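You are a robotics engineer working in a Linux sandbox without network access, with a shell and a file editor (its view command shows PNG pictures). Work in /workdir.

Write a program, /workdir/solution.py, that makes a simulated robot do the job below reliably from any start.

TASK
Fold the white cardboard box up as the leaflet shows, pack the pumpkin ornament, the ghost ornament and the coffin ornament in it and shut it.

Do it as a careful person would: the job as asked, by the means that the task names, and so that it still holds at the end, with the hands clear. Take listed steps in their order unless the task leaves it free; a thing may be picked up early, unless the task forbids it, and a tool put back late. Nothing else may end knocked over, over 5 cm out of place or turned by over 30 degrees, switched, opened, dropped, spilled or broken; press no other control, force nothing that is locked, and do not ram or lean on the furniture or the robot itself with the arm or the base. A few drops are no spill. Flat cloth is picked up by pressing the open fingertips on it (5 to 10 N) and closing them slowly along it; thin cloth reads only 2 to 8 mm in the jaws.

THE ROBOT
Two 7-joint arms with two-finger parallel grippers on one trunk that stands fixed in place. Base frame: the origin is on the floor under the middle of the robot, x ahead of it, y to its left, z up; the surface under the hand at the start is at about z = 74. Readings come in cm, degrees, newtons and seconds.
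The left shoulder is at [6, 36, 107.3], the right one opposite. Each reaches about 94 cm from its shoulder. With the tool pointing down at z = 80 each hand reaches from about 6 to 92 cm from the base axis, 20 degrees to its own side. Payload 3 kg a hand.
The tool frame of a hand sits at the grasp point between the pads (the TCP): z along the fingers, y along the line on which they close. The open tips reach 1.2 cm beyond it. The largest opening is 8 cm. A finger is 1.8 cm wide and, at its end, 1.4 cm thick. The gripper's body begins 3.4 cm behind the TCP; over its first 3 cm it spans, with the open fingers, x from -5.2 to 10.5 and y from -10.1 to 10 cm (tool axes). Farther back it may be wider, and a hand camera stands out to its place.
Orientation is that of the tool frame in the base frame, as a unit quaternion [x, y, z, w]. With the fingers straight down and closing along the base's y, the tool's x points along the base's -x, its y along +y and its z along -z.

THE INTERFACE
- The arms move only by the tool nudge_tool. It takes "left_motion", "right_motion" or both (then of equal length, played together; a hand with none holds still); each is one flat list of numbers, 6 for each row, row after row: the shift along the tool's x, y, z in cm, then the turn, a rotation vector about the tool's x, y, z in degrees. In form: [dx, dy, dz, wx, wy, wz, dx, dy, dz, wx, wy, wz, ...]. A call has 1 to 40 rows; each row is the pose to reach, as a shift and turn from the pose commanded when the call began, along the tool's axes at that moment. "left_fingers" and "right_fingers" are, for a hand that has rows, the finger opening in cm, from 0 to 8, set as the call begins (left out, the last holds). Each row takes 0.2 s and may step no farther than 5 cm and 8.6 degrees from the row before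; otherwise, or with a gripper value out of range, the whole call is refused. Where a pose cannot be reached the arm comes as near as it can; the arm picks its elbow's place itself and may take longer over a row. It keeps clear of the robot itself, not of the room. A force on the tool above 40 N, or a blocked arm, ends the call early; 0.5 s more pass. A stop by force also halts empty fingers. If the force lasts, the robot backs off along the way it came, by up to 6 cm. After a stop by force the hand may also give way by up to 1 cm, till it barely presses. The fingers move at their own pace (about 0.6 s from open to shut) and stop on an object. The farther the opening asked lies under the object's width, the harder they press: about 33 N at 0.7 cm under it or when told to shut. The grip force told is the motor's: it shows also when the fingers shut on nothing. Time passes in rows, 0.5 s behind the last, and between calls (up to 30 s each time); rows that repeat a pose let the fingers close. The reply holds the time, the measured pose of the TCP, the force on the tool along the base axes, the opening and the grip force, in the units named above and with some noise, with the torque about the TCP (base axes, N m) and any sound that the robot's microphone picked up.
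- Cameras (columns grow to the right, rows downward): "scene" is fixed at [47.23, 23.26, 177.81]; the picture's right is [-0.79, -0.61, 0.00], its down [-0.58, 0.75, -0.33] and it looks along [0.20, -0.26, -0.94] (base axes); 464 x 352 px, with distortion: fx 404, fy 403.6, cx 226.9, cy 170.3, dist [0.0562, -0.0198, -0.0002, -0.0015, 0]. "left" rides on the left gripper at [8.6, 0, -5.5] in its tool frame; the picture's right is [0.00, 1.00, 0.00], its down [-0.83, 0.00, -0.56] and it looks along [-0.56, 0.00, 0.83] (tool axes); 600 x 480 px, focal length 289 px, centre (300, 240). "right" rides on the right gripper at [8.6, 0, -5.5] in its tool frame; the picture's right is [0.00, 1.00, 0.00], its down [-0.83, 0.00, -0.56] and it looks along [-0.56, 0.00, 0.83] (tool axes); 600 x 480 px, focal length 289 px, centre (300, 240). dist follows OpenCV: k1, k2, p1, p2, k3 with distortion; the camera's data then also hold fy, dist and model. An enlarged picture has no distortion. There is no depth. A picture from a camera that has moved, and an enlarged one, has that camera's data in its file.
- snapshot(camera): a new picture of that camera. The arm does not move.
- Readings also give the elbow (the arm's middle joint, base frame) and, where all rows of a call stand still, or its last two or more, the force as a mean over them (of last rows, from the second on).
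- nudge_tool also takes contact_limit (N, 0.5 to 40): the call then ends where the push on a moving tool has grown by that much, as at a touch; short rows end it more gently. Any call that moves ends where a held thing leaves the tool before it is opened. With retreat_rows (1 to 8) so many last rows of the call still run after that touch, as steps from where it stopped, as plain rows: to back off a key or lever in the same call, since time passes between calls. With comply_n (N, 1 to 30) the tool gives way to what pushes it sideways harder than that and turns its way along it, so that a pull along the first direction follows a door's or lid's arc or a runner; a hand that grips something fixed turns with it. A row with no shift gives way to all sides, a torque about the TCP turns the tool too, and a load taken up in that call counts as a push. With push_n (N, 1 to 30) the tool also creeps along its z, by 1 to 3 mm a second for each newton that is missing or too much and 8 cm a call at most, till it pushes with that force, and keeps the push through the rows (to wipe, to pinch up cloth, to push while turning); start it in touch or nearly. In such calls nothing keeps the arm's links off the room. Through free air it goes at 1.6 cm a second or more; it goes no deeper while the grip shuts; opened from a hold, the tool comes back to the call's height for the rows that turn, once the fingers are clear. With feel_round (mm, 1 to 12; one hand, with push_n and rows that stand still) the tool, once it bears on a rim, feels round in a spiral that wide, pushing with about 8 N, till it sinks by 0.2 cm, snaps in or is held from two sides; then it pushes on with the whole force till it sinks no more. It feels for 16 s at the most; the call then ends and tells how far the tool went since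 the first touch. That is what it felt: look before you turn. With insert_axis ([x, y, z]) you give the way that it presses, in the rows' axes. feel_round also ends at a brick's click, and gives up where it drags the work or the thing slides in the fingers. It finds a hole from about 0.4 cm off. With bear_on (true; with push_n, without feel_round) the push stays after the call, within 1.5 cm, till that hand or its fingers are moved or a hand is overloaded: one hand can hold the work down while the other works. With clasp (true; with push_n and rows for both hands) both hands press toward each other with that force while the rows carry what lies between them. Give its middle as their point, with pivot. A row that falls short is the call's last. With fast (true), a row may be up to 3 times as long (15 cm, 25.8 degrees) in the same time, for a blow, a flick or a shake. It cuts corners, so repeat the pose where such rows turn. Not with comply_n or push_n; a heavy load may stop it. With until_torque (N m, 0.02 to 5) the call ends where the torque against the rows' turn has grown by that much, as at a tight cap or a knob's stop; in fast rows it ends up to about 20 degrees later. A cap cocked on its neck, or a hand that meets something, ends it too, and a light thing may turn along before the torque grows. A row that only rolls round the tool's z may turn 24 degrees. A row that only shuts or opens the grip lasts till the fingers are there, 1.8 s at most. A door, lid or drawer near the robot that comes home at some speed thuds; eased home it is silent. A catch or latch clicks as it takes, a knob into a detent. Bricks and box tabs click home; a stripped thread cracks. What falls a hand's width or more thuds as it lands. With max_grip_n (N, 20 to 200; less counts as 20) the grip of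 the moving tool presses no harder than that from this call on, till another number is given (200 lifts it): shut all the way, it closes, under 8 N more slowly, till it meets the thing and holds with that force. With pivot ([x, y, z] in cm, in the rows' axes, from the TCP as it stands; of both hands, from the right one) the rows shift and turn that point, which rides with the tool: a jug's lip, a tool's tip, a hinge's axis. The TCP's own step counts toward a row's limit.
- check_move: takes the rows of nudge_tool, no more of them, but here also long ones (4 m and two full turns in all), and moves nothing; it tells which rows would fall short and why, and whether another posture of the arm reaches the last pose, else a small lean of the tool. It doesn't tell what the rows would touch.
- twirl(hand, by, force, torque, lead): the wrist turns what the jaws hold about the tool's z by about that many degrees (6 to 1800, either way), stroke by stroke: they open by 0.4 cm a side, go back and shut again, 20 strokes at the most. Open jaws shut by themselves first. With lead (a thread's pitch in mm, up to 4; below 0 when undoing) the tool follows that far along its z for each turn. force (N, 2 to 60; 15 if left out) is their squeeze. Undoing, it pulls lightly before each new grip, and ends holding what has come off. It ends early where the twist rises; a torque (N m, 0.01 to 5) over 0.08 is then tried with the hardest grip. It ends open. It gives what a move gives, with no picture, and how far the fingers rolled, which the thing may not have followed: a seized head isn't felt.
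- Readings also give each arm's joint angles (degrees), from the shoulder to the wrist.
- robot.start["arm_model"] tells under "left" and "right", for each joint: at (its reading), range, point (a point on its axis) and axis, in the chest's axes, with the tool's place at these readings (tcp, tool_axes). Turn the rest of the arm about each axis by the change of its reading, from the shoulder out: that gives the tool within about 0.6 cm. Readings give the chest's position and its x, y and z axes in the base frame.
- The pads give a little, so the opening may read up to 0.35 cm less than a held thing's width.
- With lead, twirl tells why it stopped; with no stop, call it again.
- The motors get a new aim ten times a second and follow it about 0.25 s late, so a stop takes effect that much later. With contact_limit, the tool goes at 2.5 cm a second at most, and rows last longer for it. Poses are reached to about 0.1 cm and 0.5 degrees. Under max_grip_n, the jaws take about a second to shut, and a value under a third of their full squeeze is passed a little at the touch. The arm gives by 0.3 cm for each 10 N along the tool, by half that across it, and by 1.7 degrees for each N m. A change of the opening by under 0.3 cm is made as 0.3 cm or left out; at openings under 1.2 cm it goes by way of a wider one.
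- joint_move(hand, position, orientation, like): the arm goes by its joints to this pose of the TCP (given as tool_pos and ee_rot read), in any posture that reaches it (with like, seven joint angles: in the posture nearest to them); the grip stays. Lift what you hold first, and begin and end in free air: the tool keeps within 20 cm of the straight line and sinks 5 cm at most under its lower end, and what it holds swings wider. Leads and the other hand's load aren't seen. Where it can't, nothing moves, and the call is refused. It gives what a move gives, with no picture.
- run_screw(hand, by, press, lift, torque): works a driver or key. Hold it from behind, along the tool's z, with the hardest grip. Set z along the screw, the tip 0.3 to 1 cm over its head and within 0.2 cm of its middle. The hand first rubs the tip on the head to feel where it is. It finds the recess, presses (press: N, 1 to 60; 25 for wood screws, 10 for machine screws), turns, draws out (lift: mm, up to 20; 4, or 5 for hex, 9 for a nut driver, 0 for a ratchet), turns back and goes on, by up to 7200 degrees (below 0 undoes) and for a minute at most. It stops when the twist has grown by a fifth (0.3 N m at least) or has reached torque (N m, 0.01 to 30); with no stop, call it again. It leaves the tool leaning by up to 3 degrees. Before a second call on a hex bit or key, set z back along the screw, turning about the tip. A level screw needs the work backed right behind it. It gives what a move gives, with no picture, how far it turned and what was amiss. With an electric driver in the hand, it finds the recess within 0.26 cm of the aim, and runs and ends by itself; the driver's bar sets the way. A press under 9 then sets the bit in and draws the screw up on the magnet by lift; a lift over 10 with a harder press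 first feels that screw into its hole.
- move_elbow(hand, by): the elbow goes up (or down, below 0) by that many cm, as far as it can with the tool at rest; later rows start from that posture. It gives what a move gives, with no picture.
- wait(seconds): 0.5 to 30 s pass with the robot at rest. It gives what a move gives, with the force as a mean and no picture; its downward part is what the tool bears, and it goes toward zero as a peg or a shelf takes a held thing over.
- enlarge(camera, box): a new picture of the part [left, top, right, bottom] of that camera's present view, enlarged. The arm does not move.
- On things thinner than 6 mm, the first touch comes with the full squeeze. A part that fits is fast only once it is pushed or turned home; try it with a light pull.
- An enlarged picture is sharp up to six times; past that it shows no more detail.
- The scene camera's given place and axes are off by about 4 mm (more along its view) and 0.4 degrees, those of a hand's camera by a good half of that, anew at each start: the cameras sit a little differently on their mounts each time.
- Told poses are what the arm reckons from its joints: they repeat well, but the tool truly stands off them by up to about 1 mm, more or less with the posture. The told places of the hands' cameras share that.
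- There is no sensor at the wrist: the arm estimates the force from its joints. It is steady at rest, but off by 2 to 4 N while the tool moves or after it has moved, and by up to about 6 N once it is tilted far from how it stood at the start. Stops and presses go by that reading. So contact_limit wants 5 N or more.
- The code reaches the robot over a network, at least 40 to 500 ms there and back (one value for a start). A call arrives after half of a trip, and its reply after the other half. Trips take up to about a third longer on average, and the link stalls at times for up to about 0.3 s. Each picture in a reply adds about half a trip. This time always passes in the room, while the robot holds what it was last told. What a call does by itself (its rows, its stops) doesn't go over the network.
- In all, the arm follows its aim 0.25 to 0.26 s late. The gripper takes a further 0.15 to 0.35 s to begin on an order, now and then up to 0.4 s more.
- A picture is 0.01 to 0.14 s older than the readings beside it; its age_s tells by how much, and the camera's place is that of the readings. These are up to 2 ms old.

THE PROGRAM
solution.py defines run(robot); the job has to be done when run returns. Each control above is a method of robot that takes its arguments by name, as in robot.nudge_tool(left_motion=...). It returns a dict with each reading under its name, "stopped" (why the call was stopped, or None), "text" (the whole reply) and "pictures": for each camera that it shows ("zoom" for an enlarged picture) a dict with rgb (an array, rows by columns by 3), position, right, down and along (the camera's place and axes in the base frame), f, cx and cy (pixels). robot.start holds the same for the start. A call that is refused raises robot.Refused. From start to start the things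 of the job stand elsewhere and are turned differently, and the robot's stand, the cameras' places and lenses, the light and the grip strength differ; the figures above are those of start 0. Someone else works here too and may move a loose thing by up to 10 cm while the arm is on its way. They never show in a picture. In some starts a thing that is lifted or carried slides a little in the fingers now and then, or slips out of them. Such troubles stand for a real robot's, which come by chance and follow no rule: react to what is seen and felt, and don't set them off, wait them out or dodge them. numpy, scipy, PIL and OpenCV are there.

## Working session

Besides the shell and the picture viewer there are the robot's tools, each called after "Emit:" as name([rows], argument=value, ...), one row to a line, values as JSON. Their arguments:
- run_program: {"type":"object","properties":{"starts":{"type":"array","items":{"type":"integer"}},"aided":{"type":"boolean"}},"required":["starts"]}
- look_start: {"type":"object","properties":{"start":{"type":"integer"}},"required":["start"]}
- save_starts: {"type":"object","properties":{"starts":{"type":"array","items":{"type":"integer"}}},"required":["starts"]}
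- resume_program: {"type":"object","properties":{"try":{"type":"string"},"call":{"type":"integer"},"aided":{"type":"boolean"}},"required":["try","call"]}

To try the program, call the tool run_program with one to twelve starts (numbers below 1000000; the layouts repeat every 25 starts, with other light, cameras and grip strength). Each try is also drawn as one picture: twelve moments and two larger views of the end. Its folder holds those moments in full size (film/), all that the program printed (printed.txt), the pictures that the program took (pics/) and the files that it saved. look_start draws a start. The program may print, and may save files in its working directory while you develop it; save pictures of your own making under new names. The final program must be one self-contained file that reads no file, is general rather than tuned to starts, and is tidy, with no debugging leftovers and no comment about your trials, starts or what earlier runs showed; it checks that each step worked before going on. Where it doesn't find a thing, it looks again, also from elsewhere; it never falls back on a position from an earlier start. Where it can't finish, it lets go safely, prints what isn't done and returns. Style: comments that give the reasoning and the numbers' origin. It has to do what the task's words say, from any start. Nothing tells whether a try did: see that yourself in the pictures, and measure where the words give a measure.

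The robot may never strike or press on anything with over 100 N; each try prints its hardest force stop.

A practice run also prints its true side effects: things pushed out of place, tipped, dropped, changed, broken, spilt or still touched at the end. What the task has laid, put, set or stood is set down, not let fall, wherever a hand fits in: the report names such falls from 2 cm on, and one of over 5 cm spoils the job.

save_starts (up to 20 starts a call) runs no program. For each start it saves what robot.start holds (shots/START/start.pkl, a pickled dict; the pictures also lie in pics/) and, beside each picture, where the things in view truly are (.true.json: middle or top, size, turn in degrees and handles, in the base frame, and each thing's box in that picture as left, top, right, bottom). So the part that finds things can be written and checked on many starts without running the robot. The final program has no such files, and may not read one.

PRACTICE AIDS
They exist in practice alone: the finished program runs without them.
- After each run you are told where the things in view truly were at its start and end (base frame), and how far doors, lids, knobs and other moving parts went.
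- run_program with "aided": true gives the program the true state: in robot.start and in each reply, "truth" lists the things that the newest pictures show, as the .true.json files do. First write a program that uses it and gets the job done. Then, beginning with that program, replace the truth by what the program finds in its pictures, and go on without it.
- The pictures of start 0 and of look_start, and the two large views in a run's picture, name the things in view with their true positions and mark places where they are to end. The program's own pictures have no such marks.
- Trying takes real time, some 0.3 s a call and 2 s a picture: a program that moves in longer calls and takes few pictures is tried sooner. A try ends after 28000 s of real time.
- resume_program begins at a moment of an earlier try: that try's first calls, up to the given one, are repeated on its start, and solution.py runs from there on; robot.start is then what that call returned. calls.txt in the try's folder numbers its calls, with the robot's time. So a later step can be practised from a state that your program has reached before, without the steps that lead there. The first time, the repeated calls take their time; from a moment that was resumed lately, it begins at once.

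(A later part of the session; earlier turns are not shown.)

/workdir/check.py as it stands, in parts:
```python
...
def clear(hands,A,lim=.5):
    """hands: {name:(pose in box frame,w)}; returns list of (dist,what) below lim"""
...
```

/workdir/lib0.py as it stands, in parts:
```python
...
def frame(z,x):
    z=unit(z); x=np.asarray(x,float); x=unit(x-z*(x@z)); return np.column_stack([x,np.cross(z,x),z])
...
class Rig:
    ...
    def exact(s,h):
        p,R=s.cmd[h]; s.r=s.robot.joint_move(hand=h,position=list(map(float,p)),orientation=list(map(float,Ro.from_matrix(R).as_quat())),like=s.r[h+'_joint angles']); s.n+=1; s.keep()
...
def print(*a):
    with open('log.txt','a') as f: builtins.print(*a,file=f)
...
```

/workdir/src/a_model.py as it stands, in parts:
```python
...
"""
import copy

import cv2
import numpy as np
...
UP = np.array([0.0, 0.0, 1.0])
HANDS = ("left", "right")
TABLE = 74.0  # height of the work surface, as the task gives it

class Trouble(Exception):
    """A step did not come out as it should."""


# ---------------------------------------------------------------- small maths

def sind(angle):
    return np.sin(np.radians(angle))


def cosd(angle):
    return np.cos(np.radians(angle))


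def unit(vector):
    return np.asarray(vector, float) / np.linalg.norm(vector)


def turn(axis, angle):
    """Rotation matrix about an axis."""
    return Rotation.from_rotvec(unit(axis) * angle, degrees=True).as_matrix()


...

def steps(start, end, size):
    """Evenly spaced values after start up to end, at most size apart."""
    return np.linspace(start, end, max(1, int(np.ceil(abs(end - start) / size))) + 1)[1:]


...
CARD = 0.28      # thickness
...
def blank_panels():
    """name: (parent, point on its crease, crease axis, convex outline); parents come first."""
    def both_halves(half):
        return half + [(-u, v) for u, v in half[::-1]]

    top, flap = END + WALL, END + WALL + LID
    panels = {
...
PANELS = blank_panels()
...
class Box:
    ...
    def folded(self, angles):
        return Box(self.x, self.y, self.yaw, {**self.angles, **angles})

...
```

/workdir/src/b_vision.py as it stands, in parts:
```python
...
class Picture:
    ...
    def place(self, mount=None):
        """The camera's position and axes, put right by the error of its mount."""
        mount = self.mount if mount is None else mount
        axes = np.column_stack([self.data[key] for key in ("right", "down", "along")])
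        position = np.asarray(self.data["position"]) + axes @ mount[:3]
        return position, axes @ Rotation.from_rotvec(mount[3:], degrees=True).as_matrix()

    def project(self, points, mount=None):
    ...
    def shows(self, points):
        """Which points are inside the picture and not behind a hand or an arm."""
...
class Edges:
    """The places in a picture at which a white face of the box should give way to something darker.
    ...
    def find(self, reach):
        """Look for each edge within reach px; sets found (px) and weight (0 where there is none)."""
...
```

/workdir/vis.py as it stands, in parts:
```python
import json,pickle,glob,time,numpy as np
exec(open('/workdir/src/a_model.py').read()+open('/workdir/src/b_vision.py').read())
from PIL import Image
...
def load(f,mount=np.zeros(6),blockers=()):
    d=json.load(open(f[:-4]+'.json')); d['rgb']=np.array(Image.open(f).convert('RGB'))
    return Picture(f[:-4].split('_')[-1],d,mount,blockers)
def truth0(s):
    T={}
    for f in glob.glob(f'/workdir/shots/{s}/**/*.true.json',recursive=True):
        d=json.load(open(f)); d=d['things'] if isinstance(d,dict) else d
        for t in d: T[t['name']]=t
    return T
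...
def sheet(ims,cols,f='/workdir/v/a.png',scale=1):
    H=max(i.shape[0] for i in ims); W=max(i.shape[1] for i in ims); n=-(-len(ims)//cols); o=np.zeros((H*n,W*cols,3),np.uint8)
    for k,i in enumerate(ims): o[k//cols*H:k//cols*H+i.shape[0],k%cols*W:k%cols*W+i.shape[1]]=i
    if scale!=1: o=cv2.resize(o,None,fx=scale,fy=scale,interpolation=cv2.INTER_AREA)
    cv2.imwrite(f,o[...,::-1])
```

View /workdir/v/a.png

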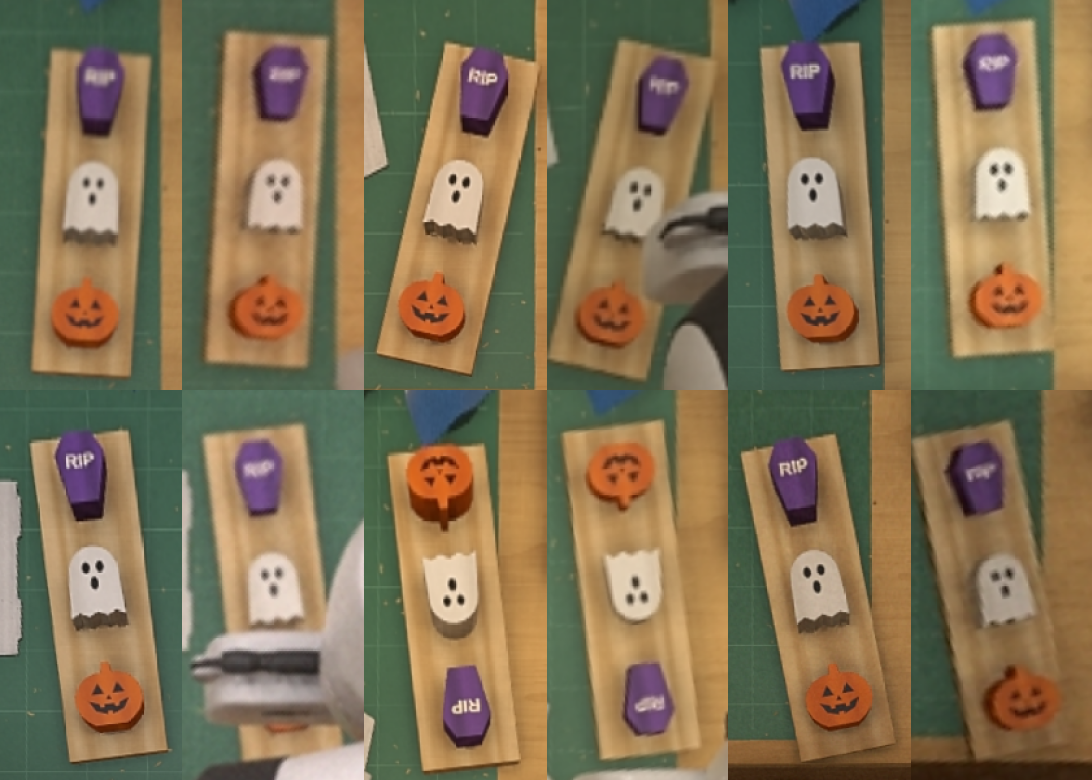

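```bash
cd /workdir && cat > t4.py <<'EOF'
from vis import *
acc={};st={}
for s in range(25):
    T=truth0(s); p=load(f'shots/{s}/pics/000_right.png')
    for k in ('pumpkin','ghost','coffin'):
        t=T[k+' ornament']; c=np.array(t['centre'][:2]+[76.7]); R=turn(UP,t['yaw']); g=np.arange(-3.5,3.5,.02)
        X,Y=np.meshgrid(g,-g); P=c+np.dstack([X,Y,0*X])@R.T
        if not p.shows(P).all(): continue
        im=cv2.remap(p.rgb,p.project(P).astype(np.float32),None,cv2.INTER_CUBIC); acc.setdefault(k,[]).append((np.linalg.norm(p.place()[0]-c),im))
        loc={'pumpkin':(1.8,-.3),'ghost':(1.1,-1),'coffin':(0,-1)}[k]
        st.setdefault(k,[]).append(cv2.getRectSubPix(im,(15,15),((loc[0]+3.5)*50,(3.5-loc[1])*50)).mean((0,1)))
        if k=='ghost': st.setdefault('board',[]).append(im[160:190,10:30].mean((0,1)))
ims=[]
for k,v in acc.items():
    v.sort(key=lambda x:x[0]); ref=v[0][1]; al=[]
    for d,im in v[:10]:
        m=cv2.matchTemplate(im,ref[50:300,50:300],cv2.TM_CCOEFF_NORMED); y,x=np.unravel_index(m.argmax(),m.shape); al.append((x-50,y-50,im))
    mx,my=np.mean([a[:2] for a in al],0)
    im=np.mean([cv2.warpAffine(a[2],np.float32([[1,0,mx-a[0]],[0,1,my-a[1]]]),(350,350),borderMode=cv2.BORDER_REPLICATE) for a in al],0); im=np.uint8(np.clip(im,0,255))
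    im[25::50,::4]=0; im[::4,25::50]=0; ims.append(im)
sheet(ims,3)
for k,v in st.items():
    v=np.array(v); f=np.c_[v[:,0],v[:,1]/v[:,0],v[:,2]/v[:,0],v[:,2]/v[:,1]]; print(k,len(v),'R,G/R,B/R,B/G min',f.min(0),'max',f.max(0))
EOF
python3 t4.py
```

```text
pumpkin 22 R,G/R,B/R,B/G min [150.67   0.46   0.17   0.36] max [254.37   0.54   0.28   0.55]
ghost 22 R,G/R,B/R,B/G min [157.18   0.87   0.74   0.85] max [254.75   0.96   0.91   0.96]
board 22 R,G/R,B/R,B/G min [64.39  0.78  0.5   0.64] max [225.92   1.35   0.96   0.76]
coffin 14 R,G/R,B/R,B/G min [75.46  0.61  1.05  1.67] max [119.13   0.66   1.28   1.98]
```

View /workdir/v/a.png

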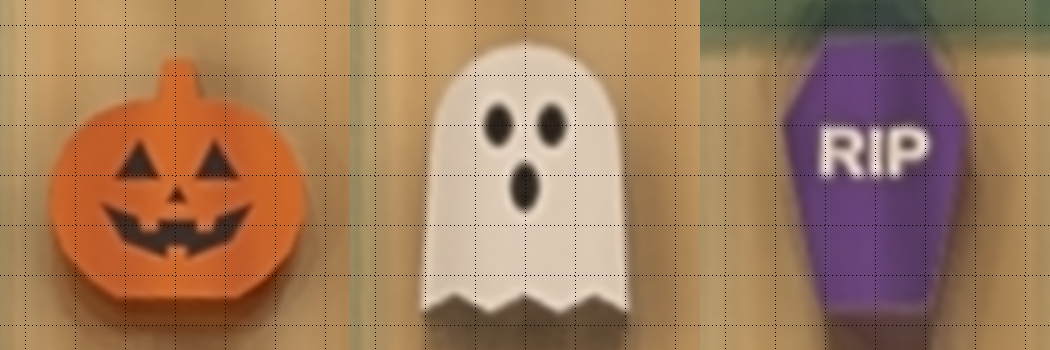

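```bash
cd /workdir
python3 - <<'EOF'
import re
a=open('src/a_model.py').read()
a=a.replace("import copy\n\nimport cv2","from collections import namedtuple\n\nimport cv2")
a=a.replace('''class Trouble(Exception):
    """A step did not come out as it should."""
''','''class Trouble(Exception):
    """A step did not come out as it should."""


class Dropped(Trouble):
    """The robot reports that what it held has left the fingers."""
''')
a=a.replace('''def steps(start, end, size):''','''def ramp(value, low, high):
    """0 at low, 1 at high, and no more beyond them."""
    return np.clip((value - low) / (high - low), 0, 1)


def both_halves(half):
    return half + [(-x, y) for x, y in half[::-1]]


def steps(start, end, size):''')
a=a.replace('''    def both_halves(half):
        return half + [(-u, v) for u, v in half[::-1]]

''','')
open('src/a_model.py','w').write(a.rstrip()+'\n\n\n')
b=open('src/b_vision.py').read().rstrip()+'''


def crease_angle(box, picture, name):
    """The angle of one crease at which most edges of its panel, and of those on it, are found."""
    family = [name]
    for child, (parent, *_) in PANELS.items():
        if parent in family:
            family.append(child)

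    def support(angle):
        edges = Edges(box.folded({name: angle}), picture, family)
        edges.find(1.0)
        return (edges.weight - 0.4).sum()  # an edge that is missing speaks against the angle

    return max(range(0, 130, 3), key=support)


# Outline, marks on the face and the best grip's place along the length, from rectified close-ups.
Ornament = namedtuple("Ornament", "outline marks grip width")
ORNAMENTS = {
    "ghost": Ornament(both_halves([(2.07, -2.55), (1.85, 0.9), (1.5, 1.9), (0.6, 2.6)]),
                      [(-0.53, 1.0), (0.53, 1.0), (0, -0.25)], 0.0, 4.1),
    "coffin": Ornament(both_halves([(1.07, -2.7), (1.88, 1.0), (1.05, 2.7)]),
                       [(-0.75, 0.5), (0, 0.5), (0.7, 0.6)], 0.5, 3.8),
    "pumpkin": Ornament(both_halves([(1.15, -2.45), (2.1, -1.7), (2.55, -0.6), (2.35, 0.4), (1.6, 1.2),
                                     (0.45, 1.55), (0.3, 2.3)]),
                        [(-0.75, 0.2), (0.75, 0.2), (-0.7, -1.2), (0.7, -1.2)], -0.5, 5.1),
}
ORNAMENT_TOP = TABLE + 2.3  # 1.8 thick; halfway between lying on the mat and on the 0.9 board


def likeness(name, plan):
    """0 to 1 for each spot: how much it has that ornament's colour. Ratios don't mind the light."""
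    red, green, blue = cv2.split(plan.rgb + 1)
    if name == "pumpkin":  # green/red is about 0.5, and 0.8 on wood
        like = ramp(green / red, 0.72, 0.6) * ramp(blue / green, 0.9, 0.7)
    elif name == "coffin":  # blue/green is about 1.8 and red/green 1.6
        like = ramp(blue / green, 1.2, 1.45) * ramp(red / green, 1.1, 1.3)
    else:  # blue/red is over 0.73, and about 0.55 on wood; the marks are dark beside the face
        brightest = ndimage.maximum_filter(blue, int(1.5 * plan.scale))
        like = (ramp(blue / red, 0.6, 0.7) * ramp(green / red, 1.15, 1.05)
                * ramp(blue / brightest, 0.55, 0.75))
    return np.float32(like * plan.seen)


def match_ornament(name, plan):
    """Best (score, middle, direction of its head).

    The score is 1 where colour, outline and face all agree, and about 0.5 where the outline
    doesn't show (white on white) or the face doesn't (face down).
    """
    ornament, like, half = ORNAMENTS[name], likeness(name, plan), int(4 * plan.scale)
    best = (-np.inf,)
    for angle in range(0, 360, 4):
        head, across = np.array([cosd(angle), sind(angle)]), np.array([sind(angle), -cosd(angle)])

        def pixels(points):  # in sixteenths, column first
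            return np.int32((np.array(points) @ [across, head] * plan.scale + half)[:, ::-1] * 16)

        body, marks = np.zeros((2, 2 * half + 1, 2 * half + 1), np.uint8)
        cv2.fillPoly(body, [pixels(ornament.outline)], 1, shift=4)
        for mark in pixels(ornament.marks):
            cv2.circle(marks, tuple(map(int, mark)), int(0.2 * plan.scale * 16), 1, -1, shift=4)
        ring = cv2.dilate(body, np.ones((plan.scale + 1,) * 2, np.uint8)) - body
        body -= marks
        score = cv2.filter2D(like, -1, np.float32(body / body.sum() - marks / marks.sum() / 2
                                                  - ring / ring.sum() / 2), borderType=cv2.BORDER_CONSTANT)
        # A thing that is cut off by the picture's edge would seem to have an outline there.
        score[ndimage.minimum_filter(plan.seen, 6 * plan.scale, mode="constant") == 0] = 0
        cell = np.unravel_index(score.argmax(), score.shape)
        if score[cell] > best[0]:
            best = score[cell], np.array([plan.x[cell], plan.y[cell], ORNAMENT_TOP]), np.r_[head, 0]
    return best


'''
open('src/b_vision.py','w').write(b)
EOF
cat > src/c_motion.py <<'EOF'
# --------------------------------------------------------------------- motion

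# The hand in its tool frame, from the robot's description and from touching the table.
TIP = 1.18       # the fingertips end this far beyond the tool's point
THICK = 1.38     # a fingertip, along the closing line
HALF_WIDE = 0.9  # half a fingertip, across that line
PALM = -3.4
CAMERA = np.array([8.6, 0, -5.5])
STIFFNESS = 33   # N for each cm by which a hand stays behind its aim
SHOULDER = {"left": np.array([6, 36, 0]), "right": np.array([6, -36, 0])}  # seen from above
CLEAR = TABLE + 16  # at this height the tool's point passes over everything on the mat


class Pose(namedtuple("Pose", "place axes")):
    def shifted(self, shift):
        return Pose(self.place + shift, self.axes)

    def up(self, rise):
        return self.shifted(UP * rise)

    def at_least(self, height):
        return self.up(max(0, height - self.place[2]))

    def turned(self, centre, axis, angle):
        matrix = turn(axis, angle)
        return Pose(centre + matrix @ (self.place - centre), matrix @ self.axes)


def tool_axes(fingers, camera):
    """The tool's axes from where its fingers point and on which side its camera is."""
    z = unit(fingers)
    x = unit(camera - z * (camera @ z))
    return np.column_stack([x, np.cross(z, x), z])


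def leaning(lean, toward, camera_on_top=True):
    """Axes of a hand that leans that way and closes across it."""
    camera = UP * sind(lean) - toward * cosd(lean)
    return tool_axes(-toward * sind(lean) - UP * cosd(lean), camera if camera_on_top else -camera)


def upright(heading):
    """Axes of a hand that points down, its camera turned that far from the robot's side."""
    return tool_axes(-UP, -np.array([cosd(heading), sind(heading), 0]))


def heading_of(axes):
    return np.degrees(np.arctan2(-axes[1, 0], -axes[0, 0]))


def tip_corners(axes, opening=0):
    """The corners of the fingers' ends, from the tool's point."""
    return np.array([[x, side * (opening / 2 + y), TIP] for x in (-HALF_WIDE, HALF_WIDE)
                     for side in (-1, 1) for y in (0, THICK)]) @ axes.T


def resting(axes, point, opening=0):
    """The pose in which the fingertips' lowest edge has its middle on the point."""
    corners = tip_corners(axes, opening)
    return Pose(point - corners[corners[:, 2] < corners[:, 2].min() + 0.02].mean(0), axes)


def part_at(axes, part, point):
    """The pose that puts a part of the hand, given in the tool frame, on the point."""
    return Pose(point - axes @ part, axes)


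def against(axes, crease, flat, angle, radius):
    """Shut fingers against the outer face of a panel, which lay along flat and stands at angle."""
    along, outward = flat * cosd(angle) + UP * sind(angle), flat * sind(angle) - UP * cosd(angle)
    corners = tip_corners(axes)
    gaps = corners @ outward
    weights = np.exp((gaps.min() - gaps) / 0.12)  # so the touch passes smoothly from corner to corner
    touch = weights @ corners / weights.sum()
    touch += outward * (gaps.min() - touch @ outward)
    return Pose(crease + along * radius + outward * CARD / 2 - touch, axes)


def between(start, way, step, swing):
    """Poses from start through the way, at most step cm and swing degrees apart."""
    rows = []
    for end in way:
        spin = Rotation.from_matrix(start.axes.T @ end.axes).as_rotvec()
        size = max(np.linalg.norm(end.place - start.place) / step, np.degrees(np.linalg.norm(spin)) / swing)
        rows += [Pose(start.place + (end.place - start.place) * share,
                      start.axes @ Rotation.from_rotvec(spin * share).as_matrix())
                 for share in steps(0, 1, 1 / max(1, size - 1e-6))]
        start = end
    return rows


class Arms:
    """Moves the hands through poses in the base frame.

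    The robot takes rows relative to the pose it was last told, so that aim is kept here. A hand
    presses by being aimed into the work, and how far it lags behind tells the force more finely
    than the force reading does.
    """

    def __init__(self, robot):
        self.robot, self.reading = robot, robot.start
        self.aim = {hand: self.pose(hand) for hand in HANDS}
        self.clicks = 0

    def pose(self, hand):
        return Pose(np.array(self.reading[f"{hand}_tool_pos"], float),
                    Rotation.from_quat(self.reading[f"{hand}_ee_rot"]).as_matrix())

    def lag(self, hand):
        return self.pose(hand).place - self.aim[hand].place

    def opening(self, hand):
        return self.reading[f"{hand}_grip_width"]

    def wait(self, seconds):
        self.reading = self.robot.wait(seconds=seconds)

    def motion(self, hand, rows):
        place, axes = self.aim[hand]
        return {f"{hand}_motion": [round(float(number), 4) for row in rows for number in (
            *axes.T @ (row.place - place), *Rotation.from_matrix(axes.T @ row.axes).as_rotvec(degrees=True))]}

    def reaches(self, hand, way):
        return "every row is in reach" in self.robot.check_move(**self.motion(hand, way))["text"]

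    def move(self, hand, *way, fingers=None, step=3.5, swing=8, hold=0, **options):
        """Go through the poses, step cm in each 0.2 s row, and stay for hold rows."""
        rows = between(self.aim[hand], way or [self.aim[hand]], step, swing)
        rows += rows[-1:] * hold
        if fingers is not None:
            options[f"{hand}_fingers"] = fingers
        while rows:
            batch, rows = rows[:40], rows[40:]
            self.reading = self.robot.nudge_tool(**self.motion(hand, batch), **options)
            options.pop(f"{hand}_fingers", None)
            text, stopped = self.reading["text"], self.reading["stopped"]
            self.clicks += sum(line.count("click") for line in text.splitlines() if line.startswith("heard"))
            if stopped:  # a stop leaves both hands aimed where they are
                self.aim = {each: self.pose(each) for each in HANDS}
                raise (Dropped if "held thing" in stopped else Trouble)(stopped)
            if "out of reach" in text:
                self.aim[hand] = self.pose(hand)
                raise Trouble(f"the {hand} hand fell short of a pose")
            self.aim[hand] = batch[-1]

    def work(self, hand, pose=None, **options):
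        """A move with card between the fingers; card that gives is taken for a dropped thing."""
        pose = pose or self.aim[hand]
        for _ in range(3):
            try:
                return self.move(hand, pose, **options)
            except Dropped:
                pass
        raise Trouble("the card keeps slipping from the fingers")

    def fly(self, hand, pose, fingers=None, height=CLEAR):
        """Up, across and down to a pose in free air."""
        start, end = self.aim[hand].at_least(height), pose.at_least(height)
        if start.place[2] > self.aim[hand].place[2]:
            self.move(hand, start)
        headings = heading_of(start.axes), heading_of(end.axes)
        # The wrist can't swing the camera round by the far side.
        by_way = [Pose((start.place + end.place) / 2, upright(np.mean(headings)))] * int(np.ptp(headings) > 100)
        self.move(hand, *by_way, end, fingers=fingers)
        if end.place[2] > pose.place[2]:
            self.move(hand, pose, step=1.3)  # slow enough for the force stop to act in time

    def park(self, hand):
        """Beside the table, out of the scene camera's way. A joint move also makes the aim exact."""
        pose = Pose(SHOULDER[hand] * [1, 1.15, 1] + [32, 0, TABLE + 26], upright(0))
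        self.move(hand, self.aim[hand].at_least(CLEAR))
        self.move(hand, Pose(pose.place, self.aim[hand].axes))
        self.fly(hand, pose)
        self.reading = self.robot.joint_move(
            hand=hand, position=pose.place.tolist(), orientation=Rotation.from_matrix(pose.axes).as_quat().tolist(),
            like=self.robot.start[f"{hand}_joint angles"])

    def feel(self, hand, pose, depth):
        """Sink from the pose, 10 N at a time, till the hand rests on something. Gives its height."""
        self.move(hand, pose, step=0.5, hold=1)
        idle = self.lag(hand)[2]
        for sunk in steps(0, depth, 0.3):
            self.move(hand, pose.up(-sunk), step=0.2, hold=1)
            if self.lag(hand)[2] - idle > 0.13:
                return self.pose(hand).place[2]
        raise Trouble(f"the {hand} hand felt nothing where it should have touched")

    def press(self, hand, pose, force, touching=False):
        """Press down on what lies at the pose with about that force, and stay so."""
        self.move(hand, pose.up(0 if touching else 0.4), step=0.4, hold=2)
        idle = 0 if touching else self.reading[f"{hand}_force"][2]
        # A loaded arm gives outward by 0.015 cm for each N, so the aim is drawn in by as much.
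        inward = unit((SHOULDER[hand] - pose.place) * [1, 1, 0]) * 0.015
        depth, expected = 0.25, 5
        for _ in range(6):
            self.move(hand, pose.up(-depth).shifted(inward * expected), step=0.2, hold=3)
            felt = self.reading[f"{hand}_force"][2] - idle
            if felt > force - 3:
                return
            deeper = min(0.7, (force - felt) / STIFFNESS)
            depth, expected = depth + deeper, min(force, felt + 28 * deeper)
        if felt < force / 2:
            raise Trouble(f"the {hand} hand found nothing to press on")

    def release(self, hand):
        """End a press and rise clear."""
        here = Pose(self.pose(hand).place, self.aim[hand].axes)
        self.move(hand, here.up(0.2), here.up(1.5), step=0.4)


EOF
grep -n "heard\|click" runs/038_start0/calls.txt | head -5; sed -n 1,6p runs/038_start0/calls.txt | cut -c1-250
```

```text
1 4.4 s nudge_tool
2 5.6 s nudge_tool
3 8.2 s nudge_tool
4 11.6 s nudge_tool
5 13.4 s nudge_tool
6 15.8 s nudge_tool
```

```bash
cd /workdir && ls -la src && tail -5 src/c_motion.py && grep -n "def " src/b_vision.py | tail -8
```

```text
total 48
drwxr-xr-x 2 agent agent  4096 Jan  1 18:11 .
drwxr-xr-x 8 agent agent  4096 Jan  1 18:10 ..
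-rw-r--r-- 1 agent agent  6411 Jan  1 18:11 a_model.py
-rw-r--r-- 1 agent agent 16826 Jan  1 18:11 b_vision.py
-rw-r--r-- 1 agent agent  9582 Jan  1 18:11 c_motion.py
        """End a press and rise clear."""
        here = Pose(self.pose(hand).place, self.aim[hand].axes)
        self.move(hand, here.up(0.2), here.up(1.5), step=0.4)


198:def fit_box(box, pictures, creases=(), calibrate=False, reach=0.9):
210:    def unpack(values):
214:    def misses(values):
247:def crease_angle(box, picture, name):
254:    def support(angle):
276:def likeness(name, plan):
290:def match_ornament(name, plan):
301:        def pixels(points):  # in sixteenths, column first
```

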